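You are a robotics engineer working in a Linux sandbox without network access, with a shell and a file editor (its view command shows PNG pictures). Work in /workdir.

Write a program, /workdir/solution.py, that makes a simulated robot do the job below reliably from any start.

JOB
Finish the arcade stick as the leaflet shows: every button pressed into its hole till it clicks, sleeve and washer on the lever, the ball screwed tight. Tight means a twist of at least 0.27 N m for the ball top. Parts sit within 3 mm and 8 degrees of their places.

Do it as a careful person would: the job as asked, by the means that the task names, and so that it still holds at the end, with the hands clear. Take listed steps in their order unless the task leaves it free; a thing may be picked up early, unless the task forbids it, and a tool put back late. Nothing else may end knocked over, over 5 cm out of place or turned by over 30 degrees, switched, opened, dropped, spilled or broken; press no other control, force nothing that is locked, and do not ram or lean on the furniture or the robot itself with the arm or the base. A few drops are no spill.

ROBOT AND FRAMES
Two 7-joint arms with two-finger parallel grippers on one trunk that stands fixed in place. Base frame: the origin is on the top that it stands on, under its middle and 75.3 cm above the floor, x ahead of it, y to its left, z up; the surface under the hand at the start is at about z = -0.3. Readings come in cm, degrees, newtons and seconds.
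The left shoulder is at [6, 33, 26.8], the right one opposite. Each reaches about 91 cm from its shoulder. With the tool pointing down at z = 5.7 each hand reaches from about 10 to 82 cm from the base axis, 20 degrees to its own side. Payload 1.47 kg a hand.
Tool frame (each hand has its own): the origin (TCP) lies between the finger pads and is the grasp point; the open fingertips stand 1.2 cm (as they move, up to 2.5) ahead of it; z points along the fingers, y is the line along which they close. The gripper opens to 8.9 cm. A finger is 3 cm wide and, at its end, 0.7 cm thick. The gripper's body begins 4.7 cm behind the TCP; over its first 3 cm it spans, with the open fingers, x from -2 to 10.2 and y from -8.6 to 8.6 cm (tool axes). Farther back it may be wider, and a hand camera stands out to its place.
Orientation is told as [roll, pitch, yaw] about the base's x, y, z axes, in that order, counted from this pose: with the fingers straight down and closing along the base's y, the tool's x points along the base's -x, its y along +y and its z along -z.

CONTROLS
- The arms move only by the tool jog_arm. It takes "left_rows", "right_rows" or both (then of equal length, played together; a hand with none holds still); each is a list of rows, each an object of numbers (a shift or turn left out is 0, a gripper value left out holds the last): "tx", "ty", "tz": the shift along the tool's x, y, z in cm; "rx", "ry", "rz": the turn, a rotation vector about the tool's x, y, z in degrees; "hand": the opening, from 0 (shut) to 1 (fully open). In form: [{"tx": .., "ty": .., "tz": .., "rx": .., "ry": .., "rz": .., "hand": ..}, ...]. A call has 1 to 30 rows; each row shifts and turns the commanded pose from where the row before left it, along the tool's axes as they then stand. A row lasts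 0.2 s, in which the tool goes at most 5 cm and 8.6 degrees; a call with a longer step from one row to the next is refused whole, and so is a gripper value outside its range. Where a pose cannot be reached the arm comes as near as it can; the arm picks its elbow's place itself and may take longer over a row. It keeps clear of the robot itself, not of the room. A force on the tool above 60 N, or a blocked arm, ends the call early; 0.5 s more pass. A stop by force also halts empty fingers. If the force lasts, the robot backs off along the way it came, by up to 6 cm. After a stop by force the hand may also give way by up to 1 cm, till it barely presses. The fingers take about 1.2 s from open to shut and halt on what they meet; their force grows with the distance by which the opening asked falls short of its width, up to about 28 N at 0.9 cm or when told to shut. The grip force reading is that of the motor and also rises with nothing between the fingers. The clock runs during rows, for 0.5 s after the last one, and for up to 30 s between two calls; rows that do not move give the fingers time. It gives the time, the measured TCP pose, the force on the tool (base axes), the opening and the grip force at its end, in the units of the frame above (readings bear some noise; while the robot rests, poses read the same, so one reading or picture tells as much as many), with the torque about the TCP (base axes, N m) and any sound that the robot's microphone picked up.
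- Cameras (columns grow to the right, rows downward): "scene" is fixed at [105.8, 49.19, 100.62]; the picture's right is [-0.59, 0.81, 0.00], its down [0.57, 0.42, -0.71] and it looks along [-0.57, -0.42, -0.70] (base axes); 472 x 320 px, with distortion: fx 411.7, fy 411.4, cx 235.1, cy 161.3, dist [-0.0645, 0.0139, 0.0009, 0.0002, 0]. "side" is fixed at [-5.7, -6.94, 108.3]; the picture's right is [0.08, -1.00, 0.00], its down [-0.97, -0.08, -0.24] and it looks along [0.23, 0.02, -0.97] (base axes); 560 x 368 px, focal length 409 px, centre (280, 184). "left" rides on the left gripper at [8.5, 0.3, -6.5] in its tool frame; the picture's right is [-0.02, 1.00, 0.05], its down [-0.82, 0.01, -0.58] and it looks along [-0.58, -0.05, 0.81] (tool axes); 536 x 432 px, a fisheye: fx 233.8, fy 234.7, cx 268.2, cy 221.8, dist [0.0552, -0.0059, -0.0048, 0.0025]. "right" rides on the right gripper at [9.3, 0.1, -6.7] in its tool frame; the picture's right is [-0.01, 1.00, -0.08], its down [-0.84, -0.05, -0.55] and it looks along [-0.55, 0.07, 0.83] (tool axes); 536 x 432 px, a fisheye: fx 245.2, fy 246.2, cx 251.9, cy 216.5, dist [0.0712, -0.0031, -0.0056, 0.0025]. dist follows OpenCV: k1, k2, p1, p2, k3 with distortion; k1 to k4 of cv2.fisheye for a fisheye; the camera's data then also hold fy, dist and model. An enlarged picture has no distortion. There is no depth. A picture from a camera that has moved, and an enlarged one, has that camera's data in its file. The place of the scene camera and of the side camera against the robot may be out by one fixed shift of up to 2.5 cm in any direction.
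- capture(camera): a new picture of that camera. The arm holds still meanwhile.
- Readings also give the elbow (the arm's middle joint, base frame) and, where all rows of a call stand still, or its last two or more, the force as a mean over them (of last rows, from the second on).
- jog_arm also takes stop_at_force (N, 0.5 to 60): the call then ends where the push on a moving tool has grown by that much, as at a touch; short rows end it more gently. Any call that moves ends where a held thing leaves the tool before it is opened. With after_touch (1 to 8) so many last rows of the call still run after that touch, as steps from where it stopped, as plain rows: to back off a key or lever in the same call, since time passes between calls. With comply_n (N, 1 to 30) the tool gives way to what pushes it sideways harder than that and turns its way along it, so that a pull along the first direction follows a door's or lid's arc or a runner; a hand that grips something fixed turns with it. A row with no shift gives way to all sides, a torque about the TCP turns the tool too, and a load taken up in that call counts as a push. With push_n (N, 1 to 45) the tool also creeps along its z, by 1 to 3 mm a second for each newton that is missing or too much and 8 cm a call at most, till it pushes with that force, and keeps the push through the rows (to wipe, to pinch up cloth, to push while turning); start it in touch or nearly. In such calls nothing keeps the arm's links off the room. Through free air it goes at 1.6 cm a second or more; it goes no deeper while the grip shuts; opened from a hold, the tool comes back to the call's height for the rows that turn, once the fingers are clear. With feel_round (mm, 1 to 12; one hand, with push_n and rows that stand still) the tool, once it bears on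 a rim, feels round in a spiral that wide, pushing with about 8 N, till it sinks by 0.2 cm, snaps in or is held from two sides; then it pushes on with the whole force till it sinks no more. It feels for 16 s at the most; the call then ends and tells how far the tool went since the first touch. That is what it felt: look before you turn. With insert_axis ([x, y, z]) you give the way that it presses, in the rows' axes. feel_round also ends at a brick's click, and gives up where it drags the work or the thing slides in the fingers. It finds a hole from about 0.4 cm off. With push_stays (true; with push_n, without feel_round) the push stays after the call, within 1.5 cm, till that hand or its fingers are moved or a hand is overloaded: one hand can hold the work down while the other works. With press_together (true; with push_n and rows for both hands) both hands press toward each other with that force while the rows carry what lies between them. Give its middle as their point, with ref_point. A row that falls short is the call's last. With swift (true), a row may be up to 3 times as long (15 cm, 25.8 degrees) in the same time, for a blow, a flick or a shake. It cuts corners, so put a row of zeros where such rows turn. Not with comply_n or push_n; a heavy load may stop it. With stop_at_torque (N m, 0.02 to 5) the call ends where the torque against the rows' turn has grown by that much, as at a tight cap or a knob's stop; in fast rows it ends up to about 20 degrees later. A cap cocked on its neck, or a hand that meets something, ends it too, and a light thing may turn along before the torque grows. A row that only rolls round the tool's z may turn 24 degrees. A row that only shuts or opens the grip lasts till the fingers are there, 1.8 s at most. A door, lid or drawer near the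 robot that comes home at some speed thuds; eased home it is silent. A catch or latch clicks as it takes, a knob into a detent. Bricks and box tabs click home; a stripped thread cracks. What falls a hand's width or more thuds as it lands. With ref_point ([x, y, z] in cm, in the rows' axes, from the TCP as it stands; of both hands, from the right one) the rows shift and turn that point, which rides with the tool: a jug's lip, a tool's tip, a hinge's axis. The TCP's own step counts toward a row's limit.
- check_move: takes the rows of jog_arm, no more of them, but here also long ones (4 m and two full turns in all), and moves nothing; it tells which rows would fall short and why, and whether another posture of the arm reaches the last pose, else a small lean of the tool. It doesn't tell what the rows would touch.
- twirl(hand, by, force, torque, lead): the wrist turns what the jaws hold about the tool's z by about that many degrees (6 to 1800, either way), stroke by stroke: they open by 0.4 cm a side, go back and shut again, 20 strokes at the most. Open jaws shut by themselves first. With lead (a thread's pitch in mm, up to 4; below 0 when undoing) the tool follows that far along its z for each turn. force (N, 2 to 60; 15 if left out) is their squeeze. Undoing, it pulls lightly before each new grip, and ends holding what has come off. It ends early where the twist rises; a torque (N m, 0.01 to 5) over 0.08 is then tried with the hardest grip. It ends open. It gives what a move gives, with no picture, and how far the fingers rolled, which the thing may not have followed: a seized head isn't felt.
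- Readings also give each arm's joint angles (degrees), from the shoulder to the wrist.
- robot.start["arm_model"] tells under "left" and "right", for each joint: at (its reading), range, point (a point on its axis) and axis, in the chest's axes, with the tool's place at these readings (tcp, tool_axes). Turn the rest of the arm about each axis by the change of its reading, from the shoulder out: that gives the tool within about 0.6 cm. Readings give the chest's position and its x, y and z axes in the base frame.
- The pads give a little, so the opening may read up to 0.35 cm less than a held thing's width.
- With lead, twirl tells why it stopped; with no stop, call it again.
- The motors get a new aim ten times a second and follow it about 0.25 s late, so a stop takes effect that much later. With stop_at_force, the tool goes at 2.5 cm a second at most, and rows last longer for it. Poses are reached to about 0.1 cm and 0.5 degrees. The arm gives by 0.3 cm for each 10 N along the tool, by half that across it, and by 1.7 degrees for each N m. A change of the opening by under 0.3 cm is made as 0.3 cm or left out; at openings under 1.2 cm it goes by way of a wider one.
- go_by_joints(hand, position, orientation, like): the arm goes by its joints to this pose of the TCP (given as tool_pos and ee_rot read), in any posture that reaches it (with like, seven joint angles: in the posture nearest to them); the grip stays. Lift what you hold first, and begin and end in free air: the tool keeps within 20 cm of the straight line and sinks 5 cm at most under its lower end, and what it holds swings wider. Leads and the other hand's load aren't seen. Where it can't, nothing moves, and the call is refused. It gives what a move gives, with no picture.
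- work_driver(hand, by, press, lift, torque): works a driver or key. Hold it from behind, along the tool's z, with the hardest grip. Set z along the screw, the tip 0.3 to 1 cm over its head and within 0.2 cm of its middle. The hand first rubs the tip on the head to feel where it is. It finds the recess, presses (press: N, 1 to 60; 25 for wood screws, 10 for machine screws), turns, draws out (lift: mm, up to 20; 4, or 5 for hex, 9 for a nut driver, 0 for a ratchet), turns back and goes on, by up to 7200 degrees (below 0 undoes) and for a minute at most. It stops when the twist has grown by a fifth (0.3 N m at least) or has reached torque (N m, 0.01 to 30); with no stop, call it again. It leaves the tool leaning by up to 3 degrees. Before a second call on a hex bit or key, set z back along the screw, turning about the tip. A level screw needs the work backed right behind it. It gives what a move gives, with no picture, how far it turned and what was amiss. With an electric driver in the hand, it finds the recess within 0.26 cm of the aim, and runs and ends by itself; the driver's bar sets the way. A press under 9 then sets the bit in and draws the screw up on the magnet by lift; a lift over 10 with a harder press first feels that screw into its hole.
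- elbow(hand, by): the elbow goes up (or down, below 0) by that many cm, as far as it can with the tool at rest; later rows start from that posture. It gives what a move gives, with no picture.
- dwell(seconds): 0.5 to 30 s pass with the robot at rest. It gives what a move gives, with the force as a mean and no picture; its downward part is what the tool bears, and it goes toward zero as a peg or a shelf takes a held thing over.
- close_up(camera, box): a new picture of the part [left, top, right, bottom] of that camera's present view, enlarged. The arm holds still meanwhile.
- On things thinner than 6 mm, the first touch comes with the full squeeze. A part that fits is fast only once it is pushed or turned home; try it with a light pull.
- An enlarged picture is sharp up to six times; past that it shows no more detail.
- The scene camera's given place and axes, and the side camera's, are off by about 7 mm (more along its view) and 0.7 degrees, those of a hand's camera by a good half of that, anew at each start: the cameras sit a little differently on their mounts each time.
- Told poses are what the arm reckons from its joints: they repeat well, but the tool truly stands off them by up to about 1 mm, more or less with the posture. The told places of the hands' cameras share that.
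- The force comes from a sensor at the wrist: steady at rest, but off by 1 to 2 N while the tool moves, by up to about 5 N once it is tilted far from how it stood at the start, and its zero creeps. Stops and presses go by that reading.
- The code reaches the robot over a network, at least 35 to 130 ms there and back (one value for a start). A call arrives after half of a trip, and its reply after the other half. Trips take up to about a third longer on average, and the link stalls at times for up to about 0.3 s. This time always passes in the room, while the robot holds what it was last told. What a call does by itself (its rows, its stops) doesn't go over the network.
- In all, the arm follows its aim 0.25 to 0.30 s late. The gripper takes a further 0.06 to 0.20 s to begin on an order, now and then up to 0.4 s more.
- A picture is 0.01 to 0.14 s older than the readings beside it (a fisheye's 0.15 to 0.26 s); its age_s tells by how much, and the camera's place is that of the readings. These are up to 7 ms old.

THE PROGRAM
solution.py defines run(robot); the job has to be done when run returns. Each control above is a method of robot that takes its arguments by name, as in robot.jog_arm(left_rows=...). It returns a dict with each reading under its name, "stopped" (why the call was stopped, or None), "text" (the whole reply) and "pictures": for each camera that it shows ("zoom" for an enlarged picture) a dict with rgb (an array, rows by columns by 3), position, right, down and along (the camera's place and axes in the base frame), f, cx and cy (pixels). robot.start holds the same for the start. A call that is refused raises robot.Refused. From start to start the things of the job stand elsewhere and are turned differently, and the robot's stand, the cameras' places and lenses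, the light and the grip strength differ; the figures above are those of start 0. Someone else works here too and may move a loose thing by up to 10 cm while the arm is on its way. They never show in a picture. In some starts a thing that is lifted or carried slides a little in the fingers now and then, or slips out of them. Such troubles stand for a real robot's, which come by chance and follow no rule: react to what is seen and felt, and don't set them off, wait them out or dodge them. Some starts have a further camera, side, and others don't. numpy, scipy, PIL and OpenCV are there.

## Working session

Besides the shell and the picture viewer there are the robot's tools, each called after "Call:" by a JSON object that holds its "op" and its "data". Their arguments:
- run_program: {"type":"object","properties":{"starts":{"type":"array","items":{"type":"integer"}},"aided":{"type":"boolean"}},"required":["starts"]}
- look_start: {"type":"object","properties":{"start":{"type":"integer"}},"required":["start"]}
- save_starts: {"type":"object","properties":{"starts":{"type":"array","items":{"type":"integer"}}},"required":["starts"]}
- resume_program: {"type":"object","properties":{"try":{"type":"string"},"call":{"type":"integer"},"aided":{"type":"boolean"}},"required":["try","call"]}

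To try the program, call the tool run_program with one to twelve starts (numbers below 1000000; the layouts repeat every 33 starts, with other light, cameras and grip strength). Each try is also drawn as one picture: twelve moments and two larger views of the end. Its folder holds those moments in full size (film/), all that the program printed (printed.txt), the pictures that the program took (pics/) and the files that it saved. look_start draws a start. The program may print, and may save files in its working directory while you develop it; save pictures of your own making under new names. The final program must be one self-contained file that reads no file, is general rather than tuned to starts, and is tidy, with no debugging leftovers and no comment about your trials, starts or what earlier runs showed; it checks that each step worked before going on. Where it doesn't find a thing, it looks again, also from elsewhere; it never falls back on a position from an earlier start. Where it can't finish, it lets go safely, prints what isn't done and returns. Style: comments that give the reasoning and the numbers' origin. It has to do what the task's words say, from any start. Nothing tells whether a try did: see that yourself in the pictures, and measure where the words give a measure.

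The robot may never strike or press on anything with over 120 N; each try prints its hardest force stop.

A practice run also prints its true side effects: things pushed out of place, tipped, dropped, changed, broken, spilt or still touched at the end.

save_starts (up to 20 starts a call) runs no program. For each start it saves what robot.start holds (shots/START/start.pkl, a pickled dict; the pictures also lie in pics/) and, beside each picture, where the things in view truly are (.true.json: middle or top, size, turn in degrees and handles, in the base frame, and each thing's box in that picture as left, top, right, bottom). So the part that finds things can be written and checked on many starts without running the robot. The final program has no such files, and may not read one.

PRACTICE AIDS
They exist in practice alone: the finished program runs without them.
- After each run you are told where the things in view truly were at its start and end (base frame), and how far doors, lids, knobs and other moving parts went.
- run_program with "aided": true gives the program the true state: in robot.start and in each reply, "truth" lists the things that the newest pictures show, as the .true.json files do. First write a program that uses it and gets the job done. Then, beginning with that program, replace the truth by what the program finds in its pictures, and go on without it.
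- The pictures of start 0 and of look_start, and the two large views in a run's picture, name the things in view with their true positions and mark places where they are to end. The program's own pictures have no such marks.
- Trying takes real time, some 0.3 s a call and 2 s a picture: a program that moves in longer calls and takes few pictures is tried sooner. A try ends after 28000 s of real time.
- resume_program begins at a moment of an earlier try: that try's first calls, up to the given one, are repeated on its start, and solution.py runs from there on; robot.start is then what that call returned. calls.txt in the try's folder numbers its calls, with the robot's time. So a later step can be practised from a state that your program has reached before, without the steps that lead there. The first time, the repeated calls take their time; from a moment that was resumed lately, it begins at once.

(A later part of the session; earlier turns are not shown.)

Call:
{"op": "run_program", "data": {"starts": [110,104,88,74,58,34], "aided": true}}

```text
start 110: the program ran to its end; ended at 978 s after 605 calls; force stops 0; side effects: none; picture: runs/015_start110/film.png
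truly, at the start (base frame, cm): arcade stick case middle [51.7, 5.0, 3.9], turned 84.0 degrees; shaft sleeve middle [56.4, 27.2, 1.3], turned -62.0 degrees; dust washer middle [45.1, 25.6, 1.4], turned 97.0 degrees; large red pushbutton middle [64.4, -21.0, 1.4], turned 28.0 degrees; large yellow pushbutton middle [40.6, 18.3, 1.4], turned 95.0 degrees; large green pushbutton middle [72.3, 13.5, 0.5], turned 168.0 degrees; large blue pushbutton middle [60.2, 23.9, 1.4], turned 168.0 degrees; large blue pushbutton middle [53.5, -28.1, 1.4], turned 125.0 degrees; large red pushbutton middle [40.0, 8.4, 1.4], turned -117.0 degrees; large yellow pushbutton middle [63.1, -11.2, 1.4], turned -113.0 degrees; large green pushbutton middle [72.3, -6.1, 0.5], turned 50.0 degrees; small white pushbutton middle [42.8, -22.9, 1.4], turned 78.0 degrees; small orange pushbutton middle [50.2, 21.6, 1.4], turned 175.0 degrees; small orange pushbutton middle [61.3, 34.6, 1.4], turned -47.0 degrees; small white pushbutton middle [38.9, -10.7, 1.4], turned 75.0 degrees; ball top middle [75.3, 21.7, 0.8], turned -151.0 degrees
truly, at the end (base frame, cm): arcade stick case middle [51.8, 5.1, 3.9], turned 83.0 degrees; shaft sleeve middle [52.3, -2.7, 5.6], turned -88.0 degrees; dust washer middle [52.3, -2.8, 4.6], turned 67.0 degrees; large red pushbutton middle [52.4, 3.7, 4.0], turned 97.0 degrees; large yellow pushbutton middle [55.5, 10.2, 4.0], turned 120.0 degrees; large green pushbutton middle [56.5, 13.6, 4.0], turned 73.0 degrees; large blue pushbutton middle [56.0, 3.3, 4.0], turned 139.0 degrees; large blue pushbutton middle [52.8, 14.0, 4.0], turned 172.0 degrees; large red pushbutton middle [55.1, 6.8, 4.0], turned -76.0 degrees; large yellow pushbutton middle [51.5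, 7.2, 4.0], turned 165.0 degrees; large green pushbutton middle [51.9, 10.6, 4.0], turned 89.0 degrees; small white pushbutton middle [46.1, 4.4, 4.0], turned 178.0 degrees; small orange pushbutton middle [46.9, 11.2, 4.0], turned -175.0 degrees; small orange pushbutton middle [46.5, 7.8, 4.0], turned -118.0 degrees; small white pushbutton middle [47.3, 14.7, 4.0], turned 80.0 degrees; ball top middle [52.2, -2.7, 8.2], turned 2.0 degrees
The arcade stick is finished.

start 104: the program ran to its end; ended at 1082 s after 668 calls; force stops 0; side effects: none; picture: runs/015_start104/film.png
truly, at the start (base frame, cm): arcade stick case middle [60.2, 14.8, 4.5], turned 100.0 degrees; shaft sleeve middle [49.7, 32.7, 1.9], turned 32.0 degrees; dust washer middle [46.4, 33.8, 2.0], turned -65.0 degrees; large red pushbutton middle [69.5, -19.2, 1.2], turned 63.0 degrees; large yellow pushbutton middle [50.5, -15.0, 1.3], turned -71.0 degrees; large green pushbutton middle [46.5, 17.9, 2.1], turned 14.0 degrees; large blue pushbutton middle [72.9, -7.7, 2.1], turned -1.0 degrees; large blue pushbutton middle [57.2, 39.4, 2.1], turned 96.0 degrees; large red pushbutton middle [61.7, -8.0, 2.1], turned 17.0 degrees; large yellow pushbutton middle [70.6, 40.8, 2.1], turned -147.0 degrees; large green pushbutton middle [73.4, 24.2, 2.1], turned 61.0 degrees; small white pushbutton middle [57.7, 29.5, 2.1], turned -97.0 degrees; small orange pushbutton middle [81.1, -17.0, 1.2], turned -78.0 degrees; small orange pushbutton middle [55.5, 43.2, 2.1], turned 26.0 degrees; small white pushbutton middle [49.0, -20.4, 1.3], turned 144.0 degrees; ball top middle [35.9, 45.6, 1.5], turned -41.0 degrees
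truly, at the end (base frame, cm): arcade stick case middle [60.3, 14.8, 4.5], turned 100.0 degrees; shaft sleeve middle [62.9, 7.5, 6.2], turned 163.0 degrees; dust washer middle [62.9, 7.5, 5.2], turned -88.0 degrees; large red pushbutton middle [62.9, 17.3, 4.6], turned 153.0 degrees; large yellow pushbutton middle [62.3, 20.7, 4.6], turned -180.0 degrees; large green pushbutton middle [62.3, 24.2, 4.6], turned 52.0 degrees; large blue pushbutton middle [64.8, 14.3, 4.6], turned 29.0 degrees; large blue pushbutton middle [58.7, 23.5, 4.6], turned 86.0 degrees; large red pushbutton middle [61.2, 13.7, 4.6], turned 117.0 degrees; large yellow pushbutton middle [59.4, 16.7, 4.6], turned -125.0 degrees; large green pushbutton middle [58.8, 20.1, 4.6], turned 102.0 degrees; small white pushbutton middle [55.0, 12.5, 4.6], turned -174.0 degrees; small orange pushbutton middle [54.5, 15.8, 4.6], turned -108.0 degrees; small orange pushbutton middle [53.9, 19.2, 4.6], turned 39.0 degrees; small white pushbutton middle [53.3, 22.5, 4.6], turned -169.0 degrees; ball top middle [62.9, 7.6, 8.8], turned 32.0 degrees
The arcade stick is finished.

start 88: the program ran to its end; ended at 1110 s after 674 calls; force stops 0; side effects: none; picture: runs/015_start88/film.png
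truly, at the start (base frame, cm): arcade stick case middle [57.5, 11.3, 4.9], turned 103.0 degrees; shaft sleeve middle [52.3, 40.2, 2.1], turned -33.0 degrees; dust washer middle [45.1, 31.4, 2.2], turned 112.0 degrees; large red pushbutton middle [46.7, -28.4, 1.3], turned -22.0 degrees; large yellow pushbutton middle [60.8, 32.8, 2.3], turned 71.0 degrees; large green pushbutton middle [73.8, 11.7, 2.3], turned 160.0 degrees; large blue pushbutton middle [72.4, -6.7, 2.3], turned 102.0 degrees; large blue pushbutton middle [46.3, 40.8, 2.3], turned 2.0 degrees; large red pushbutton middle [59.7, 43.2, 2.3], turned 79.0 degrees; large yellow pushbutton middle [68.0, -19.8, 2.3], turned -15.0 degrees; large green pushbutton middle [48.7, -18.4, 2.3], turned -28.0 degrees; small white pushbutton middle [71.9, 29.4, 2.3], turned 84.0 degrees; small orange pushbutton middle [72.5, -21.6, 2.3], turned 132.0 degrees; small orange pushbutton middle [67.9, 25.8, 2.3], turned -1.0 degrees; small white pushbutton middle [47.1, -3.0, 2.3], turned -88.0 degrees; ball top middle [33.0, 37.2, 1.6], turned 73.0 degrees
truly, at the end (base frame, cm): arcade stick case middle [57.5, 11.4, 4.9], turned 103.0 degrees; shaft sleeve middle [60.7, 3.8, 6.6], turned -2.0 degrees; dust washer middle [60.7, 3.7, 5.6], turned 87.0 degrees; large red pushbutton middle [60.2, 14.2, 5.0], turned -44.0 degrees; large yellow pushbutton middle [56.5, 13.3, 5.0], turned 40.0 degrees; large green pushbutton middle [55.6, 16.9, 5.0], turned 131.0 degrees; large blue pushbutton middle [55.4, 20.6, 5.0], turned 126.0 degrees; large blue pushbutton middle [62.3, 11.1, 5.0], turned -59.0 degrees; large red pushbutton middle [58.6, 10.2, 5.0], turned 62.0 degrees; large yellow pushbutton middle [59.4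, 17.7, 5.0], turned -19.0 degrees; large green pushbutton middle [59.1, 21.4, 5.0], turned -19.0 degrees; small white pushbutton middle [49.6, 19.2, 5.0], turned 68.0 degrees; small orange pushbutton middle [50.5, 15.7, 5.0], turned -177.0 degrees; small orange pushbutton middle [51.3, 12.1, 5.0], turned -50.0 degrees; small white pushbutton middle [52.1, 8.7, 5.0], turned -59.0 degrees; ball top middle [60.7, 3.8, 9.4], turned 58.0 degrees
The arcade stick is finished.

start 74: the program ran to its end; ended at 1582 s after 1366 calls; force stops 0; side effects: none; picture: runs/015_start74/film.png
truly, at the start (base frame, cm): arcade stick case middle [42.2, -24.6, 4.3], turned 59.0 degrees; shaft sleeve middle [67.0, -22.7, 0.5], turned 22.0 degrees; dust washer middle [47.0, 0.0, 1.6], turned 80.0 degrees; large red pushbutton middle [32.2, -61.0, 0.9], turned 140.0 degrees; large yellow pushbutton middle [46.3, -49.6, 1.7], turned -140.0 degrees; large green pushbutton middle [15.1, -38.8, 0.7], turned 149.0 degrees; large blue pushbutton middle [59.8, -10.2, 1.7], turned 34.0 degrees; large blue pushbutton middle [29.3, -50.4, 1.7], turned -116.0 degrees; large red pushbutton middle [48.5, -5.8, 1.7], turned -178.0 degrees; large yellow pushbutton middle [73.3, -11.7, 0.7], turned 26.0 degrees; large green pushbutton middle [15.1, -49.6, 1.1], turned 170.0 degrees; small white pushbutton middle [55.4, -14.3, 1.7], turned 20.0 degrees; small orange pushbutton middle [30.9, -35.4, 1.7], turned -168.0 degrees; small orange pushbutton middle [45.9, 13.4, 0.6], turned -117.0 degrees; small white pushbutton middle [53.3, -30.1, 1.7], turned 150.0 degrees; ball top middle [60.9, -27.0, 2.0], turned 36.0 degrees
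truly, at the end (base frame, cm): arcade stick case middle [42.3, -24.6, 4.3], turned 59.0 degrees; shaft sleeve middle [39.4, -32.2, 6.0], turned -58.0 degrees; dust washer middle [37.2, -31.2, 4.9], turned -55.0 degrees; large red pushbutton middle [46.2, -24.4, 4.3], turned -157.0 degrees; large yellow pushbutton middle [42.9, -22.5, 4.3], turned -132.0 degrees; large green pushbutton middle [50.4, -18.6, 4.3], turned 81.0 degrees; large blue pushbutton middle [47.2, -16.6, 4.3], turned 28.0 degrees; large blue pushbutton middle [45.5, -28.1, 4.3], turned -6.0 degrees; large red pushbutton middle [42.3, -26.2, 4.3], turned -152.0 degrees; large yellow pushbutton middle [48.0, -21.4, 4.3], turned 134.0 degrees; large green pushbutton middle [44.8, -19.4, 4.3], turned -64.0 degrees; small white pushbutton middle [36.6, -22.7, 4.3], turned -58.0 degrees; small orange pushbutton middle [40.3, -16.7, 4.3], turned 41.0 degrees; small orange pushbutton middle [38.5, -19.7, 4.3], turned -99.0 degrees; small white pushbutton middle [42.2, -13.6, 4.3], turned 100.0 degrees; ball top middle [61.0, -27.0, 2.0], turned 36.0 degrees
Stopped at washer: no hand can take it.  Not done: washer, ball.

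start 58: the program ran to its end; ended at 1433 s after 855 calls; force stops 0; side effects: none; picture: runs/015_start58/film.png
truly, at the start (base frame, cm): arcade stick case middle [50.8, 8.9, 4.5], turned 104.0 degrees; shaft sleeve middle [59.1, 39.5, 1.8], turned 91.0 degrees; dust washer middle [40.7, 31.8, 1.9], turned 87.0 degrees; large red pushbutton middle [75.3, -12.7, 1.0], turned -122.0 degrees; large yellow pushbutton middle [58.5, -16.3, 2.0], turned 158.0 degrees; large green pushbutton middle [50.3, -20.0, 2.0], turned 75.0 degrees; large blue pushbutton middle [61.4, 31.5, 2.0], turned 79.0 degrees; large blue pushbutton middle [74.6, -0.2, 1.0], turned -60.0 degrees; large red pushbutton middle [63.4, 11.1, 2.0], turned 138.0 degrees; large yellow pushbutton middle [31.8, 36.0, 1.0], turned 172.0 degrees; large green pushbutton middle [68.0, -1.3, 2.0], turned -123.0 degrees; small white pushbutton middle [47.9, -7.7, 2.0], turned 57.0 degrees; small orange pushbutton middle [54.8, 27.9, 2.0], turned -143.0 degrees; small orange pushbutton middle [71.0, 38.5, 1.0], turned 40.0 degrees; small white pushbutton middle [41.7, -21.6, 2.0], turned 12.0 degrees; ball top middle [78.3, 28.5, 1.3], turned -170.0 degrees
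truly, at the end (base frame, cm): arcade stick case middle [51.0, 8.8, 4.5], turned 104.0 degrees; shaft sleeve middle [54.2, 1.5, 6.2], turned 27.0 degrees; dust washer middle [54.3, 1.4, 5.2], turned 68.0 degrees; large red pushbutton middle [52.0, 7.7, 4.6], turned -20.0 degrees; large yellow pushbutton middle [49.9, 10.7, 4.6], turned 97.0 degrees; large green pushbutton middle [52.4, 18.7, 4.6], turned 65.0 degrees; large blue pushbutton middle [55.7, 8.6, 4.6], turned 49.0 degrees; large blue pushbutton middle [48.7, 17.8, 4.6], turned -11.0 degrees; large red pushbutton middle [53.5, 11.6, 4.6], turned 178.0 degrees; large yellow pushbutton middle [52.7, 15.1, 4.6], turned 133.0 degrees; large green pushbutton middle [49.0, 14.2, 4.6], turned -82.0 degrees; small white pushbutton middle [45.7, 6.1, 4.6], turned -15.0 degrees; small orange pushbutton middle [44.8, 9.4, 4.6], turned 105.0 degrees; small orange pushbutton middle [44.0, 12.9, 4.6], turned 135.0 degrees; small white pushbutton middle [43.1, 16.4, 4.6], turned 100.0 degrees; ball top middle [54.2, 1.5, 9.0], turned 63.0 degrees
The arcade stick is finished.

start 34: the program ran to its end; ended at 1013 s after 727 calls; force stops 0; side effects: none; picture: runs/015_start34/film.png
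truly, at the start (base frame, cm): arcade stick case middle [45.9, 27.5, 4.3], turned 125.0 degrees; shaft sleeve middle [26.6, 37.6, 1.5], turned 57.0 degrees; dust washer middle [24.9, 42.2, 1.7], turned -42.0 degrees; large red pushbutton middle [67.2, 1.8, 1.7], turned -171.0 degrees; large yellow pushbutton middle [45.6, -8.0, 0.7], turned -20.0 degrees; large green pushbutton middle [80.4, 16.1, 0.7], turned -134.0 degrees; large blue pushbutton middle [39.7, 45.1, 1.7], turned -118.0 degrees; large blue pushbutton middle [50.7, -9.6, 1.0], turned 97.0 degrees; large red pushbutton middle [16.3, 39.8, 0.7], turned 21.0 degrees; large yellow pushbutton middle [38.4, 56.7, 1.7], turned -28.0 degrees; large green pushbutton middle [70.7, 28.4, 0.7], turned 57.0 degrees; small white pushbutton middle [33.0, 25.3, 1.7], turned 136.0 degrees; small orange pushbutton middle [55.3, 8.3, 1.7], turned 5.0 degrees; small orange pushbutton middle [34.6, 52.2, 1.7], turned 112.0 degrees; small white pushbutton middle [73.8, 6.5, 1.7], turned -43.0 degrees; ball top middle [51.7, 41.4, 2.0], turned 82.0 degrees
truly, at the end (base frame, cm): arcade stick case middle [45.9, 27.5, 4.3], turned 125.0 degrees; shaft sleeve middle [51.7, 21.5, 6.1], turned 24.0 degrees; dust washer middle [51.7, 21.5, 5.0], turned -92.0 degrees; large red pushbutton middle [47.3, 26.8, 4.4], turned -81.0 degrees; large yellow pushbutton middle [44.2, 29.0, 4.4], turned -19.0 degrees; large green pushbutton middle [43.7, 37.5, 4.4], turned 149.0 degrees; large blue pushbutton middle [40.5, 35.3, 4.4], turned -120.0 degrees; large blue pushbutton middle [50.5, 29.0, 4.4], turned 82.0 degrees; large red pushbutton middle [47.4, 31.2, 4.4], turned -110.0 degrees; large yellow pushbutton middle [45.3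, 34.2, 4.4], turned -46.0 degrees; large green pushbutton middle [42.1, 32.0, 4.4], turned 147.0 degrees; small white pushbutton middle [41.8, 23.0, 4.4], turned 126.0 degrees; small orange pushbutton middle [37.7, 28.9, 4.4], turned -28.0 degrees; small orange pushbutton middle [39.8, 25.9, 4.4], turned 83.0 degrees; small white pushbutton middle [35.6, 32.0, 4.4], turned 118.0 degrees; ball top middle [51.7, 21.6, 8.9], turned 58.0 degrees
The arcade stick is finished.
```

```bash
cd /workdir; ls; ls dev dev/src; wc -l dev/src/*; ls runs | tail -12; cat dev/sumlog.sh; cat dev/build.py
```

```text
dev
pics
runs
shots
solution.py
start0
dev:
armfit.py
ba0.py
base0.py
build.py
ed.py
exp_survey.py
hooks.py
lib.py
m.png
m2.png
mont.py
p1.py
p2.py
p3.py
p4.py
p5.py
show.py
src
sumlog.sh
t1.py
t2.py
t3.py
t_bench.py
t_cal.py
t_case.py
t_cloud.py
t_mock.py
t_parts.py
t_plan.py
t_prof.py
truth.py
x3.npy
x3b.npy

dev/src:
a_core.py
b_arm.py
c_view.py
d_edges.py
e_case.py
f_bench.py
g_parts.py
h_room.py
i_survey.py
j_plan.py
k_job.py
    86 dev/src/a_core.py
   274 dev/src/b_arm.py
    84 dev/src/c_view.py
   109 dev/src/d_edges.py
   118 dev/src/e_case.py
   109 dev/src/f_bench.py
   287 dev/src/g_parts.py
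   188 dev/src/h_room.py
   317 dev/src/i_survey.py
   156 dev/src/j_plan.py
   437 dev/src/k_job.py
  2165 total
013_start36
013_start39
013_start44
014_start71
014_start77
014_start90
015_start104
015_start110
015_start34
015_start58
015_start74
015_start88
#!/bin/bash
for n in "$@"; do d=$(ls -d /workdir/runs/*_start$n | tail -1); echo "== $n ($((n%33))) done $(grep -c DONE $d/log.txt)"; grep -E 'TROUBLE|  <|real|NO PLAN|REPLAN|SLID|PUT|Error|File|sweep.* -[0-9.]+ [-0-9.]+$|lowered 0\.|press 45' $d/log.txt | grep -v 'twirl.*rose to the torque' | cut -c1-${W:-190} | head -${N:-22}; done
import sys,glob,re
def source(final=False,extra=None):
    s='\n\n'.join(open(f).read() for f in sorted(glob.glob('/workdir/dev/src/*.py')))
    if extra: s+='\n\n'+open(extra).read()
    if final: s=''.join(l for l in s.splitlines(True) if not l.rstrip().endswith('#dev'))
    return s
if __name__=='__main__':
    final='final' in sys.argv; extra=[a for a in sys.argv[1:] if a.endswith('.py')]
    s=source(final,extra[0] if extra else None)
    if not final: s+=open('/workdir/dev/hooks.py').read()
    compile(s,'solution.py','exec'); open('/workdir/solution.py','w').write(s); print(s.count('\n'),'lines')
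```

```bash
cd /workdir; cat dev/src/k_job.py
```

```text
# ------------------------------------------------------------------------------------ the job

NEAR_FIT = (0.4, 0.25, 0.15, 0.1)  # the reaches of a fit to a picture from close by
BARE_SPOT = np.array([-4.6, 3.0, 0])  # on the panel, between the lever and the holes
PRESSES = (16, 26, 35, 43, 49, 53)  # push fits take up to 42 N; the robot stops itself at 60
TIGHT = 0.36  # N m: a third over the 0.27 that is asked for, as the sensor is a little off


class Job:
    """The steps of the work.  Each checks its outcome and raises Trouble if that is wrong."""

    def __init__(self, robot):
        self.bench = Bench(robot)
        self.arms, self.room, self.case = self.bench.arms, self.bench.room, self.bench.case
        self.planner = Planner(self.bench)
        self.steps = []   # the leaflet's steps, each a list of seats
        self.done = []    # the seats whose parts are in and fast
        self.lost = None  # a part that has gone astray, as it was last seen
        self.holds_taken = collections.Counter()  # for each seat

    def prepare(self):
        self.bench.get_ready()
        for twist in (0, 45, 90):  # a further tour is turned, to see the bench from elsewhere
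            try:
                self.bench.survey(twist)
                self.touch_panel()
                break
            except Trouble as trouble:  #dev
                _log('TROUBLE', trouble)  #dev
                if twist == 90:  #dev
                    raise  #dev
            except Trouble:
                if twist == 90:
                    raise
        shapes, colours = self.bench.shapes, self.bench.colours
        for n, row in enumerate(('small', 'upper', 'lower')):
            shape = shapes['large button' if n else 'small button']
            self.steps.append([Seat(f'{row} button {i % 4 + 1}', self.case, shape, HOLES[i], colours[i])
                               for i in range(4 * n, 4 * n + 4)])
        for name in ('sleeve', 'washer', 'ball'):
            self.steps.append([Seat(name, self.case, shapes[name], LEVER)])
        _dump(self)  #dev

    def touch_panel(self):
        """Each hand views the panel from close by and touches it: pictures leave heights in doubt."""
        views, heights = [], []
        for arm in reversed(self.arms):
            aims = self.planner.presses(arm, self.case.at(BARE_SPOT), [0])
            if not aims:
                continue
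            first = nearest(aims)
            second = max(aims, key=lambda aim: angle(aim.axes[:, 0], first.axes[:, 0]) - 30 * aim.cost)
            for aim in (first, second):
                self.hover(aim)
                views.append(self.view_case(arm))
                if copy.copy(self.case).refit(views[-1:]) < GOOD_FIT:
                    raise Trouble('the case is no longer where it was seen')
            if arm.feel(second.position - 1.3 * UP - arm.position, 4):
                heights.append(arm.position[2] - fingertip(0))
            self.rise(arm)
        _log('touched', np.array(heights) - self.case.middle[2])  #dev
        if heights and abs(np.mean(heights) - self.case.middle[2]) < 0.7:
            self.bench.recalibrate(views, np.mean(heights))

    def hover(self, aim):
        self.room.make_way(aim.arm)
        if not aim.arm.hold:
            aim.arm.set_opening(aim.opening)
        if not is_over(aim, 0.3, 2):
            self.room.travel(aim.arm, aim.joints)

    @staticmethod
    def rise(arm, way=UP):
        arm.glide(arm.position + HOVER * way, pace=0.3, within=1)

    def reach_down(self, aim):
        """Brings the open fingers down round a part."""
        arm = aim.arm
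        arm.set_opening(aim.opening)
        arm.glide(aim.position + (HOVER - 1.5) * aim.way, aim.axes)
        if arm.feel(aim.position - arm.position, 5) and norm(aim.position - arm.position) > 0.3:
            tips = [(0, side * (aim.opening / 2 + 0.3), fingertip(aim.opening)) for side in (1, -1)]
            self.room.add_clutter(arm.position + tips @ arm.axes.T)  # so the next try differs
            self.rise(arm, aim.way)
            raise Trouble('the fingers met something on the way down to it')

    # -------------------------------------------------------------------------------- looking

    def view_case(self, arm):
        """A picture of the panel between the fingers and the camera."""
        place = 0.6 * arm.position + 0.4 * Camera(arm).eye
        return self.bench.look(arm, np.append(place[:2], self.case.middle[2]), 9)

    def check_case(self, arm):
        """Measures the case from close by.  If it has been moved, finds it anew and gives False."""
        before = self.case.middle, self.case.axes
        score = self.case.refit([self.view_case(arm)])
        _log('case', score, self.case.middle - before[0])  #dev
        if score < GOOD_FIT:
            self.case.middle, self.case.axes = before
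            self.bench.find_case([self.case.middle[:2]])
        return score >= GOOD_FIT

    def check_part(self, arm, part):
        """Measures a loose part from close by."""
        def fit(guess):
            return guess.fit([view], NEAR_FIT, (0.5, 0.5, 0.02, 10, 10))

        view, shape, seen = self.bench.look(arm, part.middle, 3.2), part.shape, copy.copy(part)
        if fit(seen) < 0.75 or part.tilt > 0:  # it may have rolled a little, or toppled
            axes = [part.axis] if shape.kind == 'ball' else np.vstack([
                turn(np.arange(-30, 31, 10)[:, None] * UP) @ part.axis,
                directions([0, LYING[shape.kind], 180], 10)])
            base = part.middle - shape.depth(part.axis) * UP
            poses = [Part(shape, base + shape.depth(axis) * UP, axis) for axis in axes]
            guesses = Spot([view], part.middle).guesses(poses, grid(0, np.eye(3), (1.4, 1.4), 0.2), 3)
            guess = max(guesses, key=fit)
            if guess.score > seen.score + 0.03:
                seen = guess
        _log('hover', seen.score, seen.middle - part.middle, 'hue', round(float(angle(seen.seen_colour([view]), part.colour))), _true(seen))  #dev
        # Shadow changes a hue by a few degrees; orange and yellow, the nearest, are 20 apart.
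        if seen.score < GOOD_FIT or angle(seen.seen_colour([view]), part.colour) > 17:
            self.room.things.remove(part)
            self.lost = part
            raise Trouble('it is no longer where it was seen')
        part.middle, part.axis = seen.middle, seen.axis
        if shape.kind == 'ball':
            part.find_thread([view])
        self.bench.settle(part)

    def check_grip(self, arm):
        # The fingers were told to shut 1 cm farther than the part lets them.
        if arm.opening < 2 * arm.hold.shape.radius - 0.65:
            self.lost, arm.hold = arm.load, None
            raise Trouble('it is not in the fingers')

    def check_hold(self, arm):
        """Measures how the part lies in the fingers: as it was taken, unless it has clearly slid."""
        self.check_grip(arm)
        part, shape = arm.load, arm.hold.shape
        view = self.bench.look(arm, part.middle, 3.2)
        leans = [0] if shape.kind == 'ball' else range(-80, 81, 8)
        poses = [part.turned_to(axis) for axis in turn(np.outer(leans, arm.axes[:, 1])) @ part.axis]
        guesses = Spot([view], part.middle).guesses(poses, grid(0, arm.axes[:, ::2], (1.2, 1.2), 0.15), 3)
        slid = max(guesses, key=lambda guess: guess.fit([view], NEAR_FIT, (0.5, 0.05, 0.5, 2, 15), arm.axes))
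        part.fit([view], NEAR_FIT, (0.2, 0.05, 0.015, 0.2, 0.2), arm.axes)
        _log('hold', part.score, part.into(arm.position, arm.axes).middle - arm.hold.middle, 'slid', slid.score, (slid.middle - part.middle) @ arm.axes, angle(slid.axis, part.axis), _true(part, arm.axes))  #dev
        # One picture leaves the distance in doubt, and the freer fit gains up to 0.12 by that.
        slight = angle(slid.axis, part.axis) < 4 and norm(slid.middle - part.middle) < 0.3
        if slid.score > part.score + (0.15 if slight else 0.08):
            part = slid
            _log('SLID', _true(part, arm.axes))  #dev
        if part.score > 0.4:  # else it hardly shows between the fingers
            arm.hold = part.into(arm.position, arm.axes)

    def check_thread(self, arm):
        """Holds the ball out to the other hand's camera, and spins it till its thread shows."""
        other = self.arms[arm is self.arms[0]]
        eye = self.case.middle + (0, 8 * arm.side, 28)
        if not (self.bench.stand(arm, eye, eye + (0, 30 * other.side, -10)) and self.bench.point_camera(
                other, arm.position + 22 * arm.axes[:, 2] + 15 * UP, arm.load.middle)):
            return
        for last in sorted((-135, -45, 45, 135), reverse=bool(arm.joints[6] > 0)):
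            joints = np.append(arm.joints[:6], last)
            if self.room.gap(arm, joints[None])[0] > 1:
                self.room.travel(arm, joints)
                ball = arm.load
                view = self.bench.look(other, ball.middle, 3.2)
                if ball.fit([view], NEAR_FIT) > GOOD_FIT and ball.find_thread([view]):
                    _log('SHOWN', ball.score, angle(ball.axis, arm.load.axis), _true(ball))  #dev
                    if angle(ball.axis, arm.load.axis) > 7:  # more than the picture is off
                        arm.hold = arm.hold.turned_to(ball.axis @ arm.axes)
                    return
                _log('SHOWN not', ball.score, _true(ball))  #dev

    def check_seated(self, arm, seat, proud):
        """Measures the part in its seat, where it may stand up to so much over its final height."""
        home = seat.pose(seat.home)
        view = self.bench.look(arm, home.middle, 3.2)
        part = max((seat.pose(seat.home + rise) for rise in np.arange(0, proud, 0.3)), key=lambda part: part.fit(
            [view], NEAR_FIT, (0.1, 0.1, 0.3, 5, 5), floor=self.case.middle[2] - 0.1))
        off = part.middle - home.middle
        _log('seated', part.score, off, part.tilt, _true(home))  #dev
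        if part.score < 0.45 or norm(off[:2]) > 0.35 or off[2] > proud or part.tilt > 8:
            self.lost = home
            raise Trouble('it is not in its place')

    # -------------------------------------------------------------------------------- carrying

    def choose(self, seat):
        """A part that suits the seat, its first pick, and where that takes it."""
        def suits(part):
            if part.shape is not seat.shape or seat.colour is None:
                return part.shape is seat.shape
            # Print and plastic differ in hue, so a part has the nearest of the leaflet's colours.
            colours = np.array([other.colour for step in self.steps for other in step if other.shape is seat.shape])
            return angle(colours[angle(part.colour, colours).argmin()], seat.colour) < 8

        for twist in (0, self.room.random.uniform(20, 70)):
            if twist:
                self.bench.take_stock(twist)
            # One that lies needs more room at the seat, so it goes before the seats fill up.
            for part in sorted(filter(suits, self.bench.parts), key=lambda part: -part.tilt):
                plan = self.planner.plan(part, seat, part)
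                if plan:
                    return part, *plan
                _log('NO PLAN', seat.name, part.middle, part.tilt); _dump(self)  #dev
        raise Trouble('no hand can take it' if any(map(suits, self.bench.parts)) else 'it is not in sight')

    def pick_up(self, part, aim):
        """Takes the part; False if, seen from close by, it needs another plan."""
        arm, shape = aim.arm, part.shape
        _log('PICK', shape.name, arm.name, part.middle, part.tilt, 'lam', 180 - aim.hold.tilt, 'cost', aim.cost)  #dev
        for _ in range(3):
            self.hover(aim)
            self.check_part(arm, part)
            aim = nearest(self.planner.picks(arm, aim.hold, part, part))
            if not aim or is_over(aim):
                break
        if not (aim and is_over(aim)):
            _log('REPLAN'); _dump(self)  #dev
            return False
        self.reach_down(aim)
        self.room.things.remove(part)
        arm.set_opening(2 * shape.radius - 1)
        arm.hold = hold = part.into(arm.position, arm.axes)
        # Shutting centres the part between the pads and squares it to them.
        hold.middle[1] = 0
        if shape.kind != 'ball':
            hold.axis = unit(hold.axis * (1, 0, 1)) * np.sign(hold.axis @ aim.hold.axis)
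        _log('gripped', arm.opening - 2 * shape.radius, arm.force)  #dev
        self.rise(arm, aim.way)
        self.check_grip(arm)
        if shape.kind == 'washer':  # its peg stays behind
            self.room.add_clutter(part.foot[None])
        return True

    def bring(self, arm, goal):
        """Carries the part over a goal and measures it there; the aim, or None if there is none."""
        measured = False
        for _ in range(5):
            aim = nearest(self.planner.places(arm, arm.hold, goal))
            if not aim or (measured and is_over(aim)):
                return aim
            self.hover(aim)
            self.check_hold(arm)
            measured = isinstance(goal, Part) or self.check_case(arm)
        raise Trouble('the hand does not get it over its goal')

    def put_down(self, arm, planned=None):
        """Sets the held part down on the mat: upright, else on its side, else as it can."""
        shape = arm.hold.shape
        rests = [planned] * isinstance(planned, Part) + self.planner.rests(shape, 0)
        rests = sorted(rests + self.planner.rests(shape, LYING[shape.kind]), key=lambda rest: rest.tilt > 0)
        rests += self.planner.rests(shape, 180 - arm.hold.tilt)
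        aim = next(filter(None, (self.bring(arm, rest) for rest in rests)), None)
        if not aim:
            raise Trouble('there is no room to put it down')
        _log('PUT', aim.target.middle, aim.target.tilt, aim.cost)  #dev
        arm.glide(aim.position + (HOVER - 1.5) * aim.way, aim.axes)
        if not arm.feel(aim.position + 0.4 * aim.way - arm.position, 5):
            arm.feel(-0.5 * aim.way, 3, row=0.06)
        _log('down', arm.position - aim.position, arm.force)  #dev
        part, arm.hold = arm.load, None
        self.bench.settle(part)
        self.room.things.append(part)
        arm.set_opening(aim.opening)
        self.rise(arm, aim.way)
        self.check_part(arm, part)

    # -------------------------------------------------------------------------------- fitting

    def lower(self, aim, seat):
        """Lowers the part into its seat; False, and back above it, if it doesn't go in."""
        arm = aim.arm
        depth = seat.pose(seat.mouth).middle[2] - aim.target.middle[2]
        arm.glide(aim.position + (depth + 1.2) * UP, aim.axes, pace=0.4)
        arm.feel(aim.position + (depth + 0.3) * UP - arm.position, 4)
        # A firmer push lets the chamfers of a button and of the ball centre them.
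        force = 5 if seat.shape.two_way else 10
        for radius in (0, 0.2, 0.35, 0.2):
            if radius:  # it stands on a rim: rub it round in a spiral, pressed by the arm's spring
                spiral = np.linspace(0, radius, 29)[:, None] * heading(np.arange(29) * 50.0)
                poses = [(arm.position + step - 0.2 * UP, arm.axes) for step in (*spiral, 0)]
                arm.jog(arm.rows_through(poses))
            arm.feel(aim.position - arm.position, force, row=0.15)
            _log('lowered', radius, depth, arm.position - aim.position, arm.force)  #dev
            self.check_grip(arm)
            short = arm.position[2] - aim.position[2]
            if short < 0.2:
                return True
            if short > depth + 0.5:
                break
        arm.glide(aim.position + HOVER * UP, pace=0.3, within=1)
        return False

    def insert(self, seat):
        """Fetches the seat's part and puts it in, in as many holds as that takes."""
        while self.holds_taken[seat] < 12:
            self.holds_taken[seat] += 1
            part, pick, goal = self.choose(seat)
            arm = pick.arm
            if not self.pick_up(part, pick):
                continue
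            # The ball's outline doesn't tell where its thread is, once it has rolled.
            if seat.shape.kind == 'ball' and self.holds_taken[seat] > 1:
                self.check_thread(arm)
            tries = itertools.takewhile(bool, (self.bring(arm, seat) for _ in range(3)))
            if any(self.lower(aim, seat) for aim in tries):
                if seat.shape.kind == 'ball':  # start the thread while the ball is held straight
                    arm.call('twirl', hand=arm.name, by=540, torque=TIGHT, lead=1.0)
                arm.hold = None
                arm.set_opening(2 * seat.shape.radius + 0.5)
                self.rise(arm)
                self.check_seated(arm, seat, seat.play)
                return self.case.filled.append(seat)
            self.put_down(arm, goal)
        raise Trouble('it does not go in')

    def press(self, seat):
        """Presses a button home with the shut fingers."""
        top = seat.pose(seat.home).middle + seat.shape.height / 2 * UP
        aim = nearest([aim for arm in self.arms for aim in self.planner.presses(arm, top, (0, 10, -10, 20, -20))])
        if not aim:
            raise Trouble('no hand can press it')
        arm = aim.arm
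        self.hover(aim)
        clicks = arm.readings['clicks']
        arm.glide(aim.position + UP, aim.axes, pace=0.4)
        arm.feel(-2.7 * UP, 8, row=0.2)
        home = aim.position[2] - 0.5
        if arm.position[2] < home - 0.45:  # the panel lies 0.7 under a button's top
            self.rise(arm)
            self.case.filled.remove(seat)
            raise Trouble('it is not in its hole')
        clicked = arm.push(PRESSES, clicks)
        # One that makes no click under the whole force, yet lies level with the rest, was home.
        level = arm.position[2] < home + 0.2
        _log('press', clicked, arm.position[2] - home, angle(arm.axes[:, 2], -UP), arm.force)  #dev
        self.rise(arm)
        if not (clicked or level):
            self.check_case(arm)
            raise Trouble('it did not click home')

    def screw(self, seat):
        """Screws the ball down till it is tight.  The lever's M6 thread has a lead of 1 mm."""
        hold = min(holds(seat.shape), key=lambda item: item[0] - item[1].tilt)[1]
        for _ in range(2):  # the second time from the case as it was measured
            aim = nearest([aim for arm in self.arms for aim in self.planner.places(arm, hold, seat)])
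            if not aim:
                raise Trouble('no hand can turn it')
            self.hover(aim)
            self.check_case(aim.arm)
        arm = aim.arm
        self.reach_down(aim._replace(position=aim.position - 0.15 * UP))
        for _ in range(4):  # the thread has four to five turns
            stop = arm.call('twirl', hand=arm.name, by=720, torque=TIGHT, lead=1.0)['stopped']
            _log('twirl', stop, arm.readings.get('fingers rolled'), arm.position[2] - aim.position[2])  #dev
            if stop:
                break
        arm.set_opening(aim.opening)
        self.rise(arm)
        if 'torque' not in (stop or ''):
            raise Trouble('it did not get tight')
        self.check_seated(arm, seat, 0.3)

    def finish(self, seat):
        if seat not in self.case.filled:
            self.insert(seat)
        if seat.shape.kind == 'button':
            self.press(seat)
        if seat.shape.kind == 'ball':
            self.screw(seat)
        self.done.append(seat)
        _log('DONE', seat.name, self.arms[0].readings['time_s'])  #dev

    # -------------------------------------------------------------------------------- the whole

    def empty_hands(self):
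        """After trouble: lifts the hands clear, and puts down what they still hold."""
        for arm in self.arms:
            if arm.hold:
                arm.call('dwell', seconds=1.0)  # time for the fingers to shut if the part is gone
                with contextlib.suppress(Trouble):
                    self.check_grip(arm)
            if self.room.gap(arm, arm.joints[None])[0] < 0:
                self.rise(arm)
            if arm.hold:
                self.put_down(arm)

    def find_lost(self, seat):
        """Looks for a part that went astray on its way to the seat: there first, then around."""
        lost, place = self.lost, seat.pose(seat.home).middle
        arm = min(self.arms, key=lambda arm: norm(arm.position - place))
        if seat in self.case.filled and lost.shape is seat.shape:
            self.case.filled.remove(seat)
        try:
            if lost.shape is not seat.shape or norm(across(lost.middle - place, UP)) > 1:
                raise Trouble('it was not over its seat')
            arm.set_opening(2 * seat.shape.radius + 1.2)
            self.check_seated(arm, seat, seat.play)
            self.case.filled.append(seat)
        except Trouble:
            self.bench.search(lost)
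        finally:
            self.lost = None

    def work(self):
        """Takes the steps in their order.  A seat that gives trouble is tried up to six times."""
        for seat in itertools.chain(*self.steps):
            for tries_left in range(5, -1, -1):
                try:
                    self.empty_hands()
                    if self.lost:
                        self.find_lost(seat)
                    self.finish(seat)
                    break
                except Trouble as trouble:
                    _log('TROUBLE', seat.name, trouble); _dump(self)  #dev
                    if not tries_left:
                        raise Trouble(f'{seat.name}: {trouble}') from trouble

    def run(self):
        try:
            self.prepare()
            self.work()
            print('The arcade stick is finished.')
        except (Trouble, self.bench.robot.Refused) as trouble:
            left = [seat.name for step in self.steps for seat in step if seat not in self.done]
            print(f"Stopped at {trouble}.  Not done: {', '.join(left) or 'all of it'}.")
        for ending in (self.empty_hands, self.room.make_way):
            with contextlib.suppress(Trouble):
                ending()


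def run(robot):
    Job(robot).run()
```

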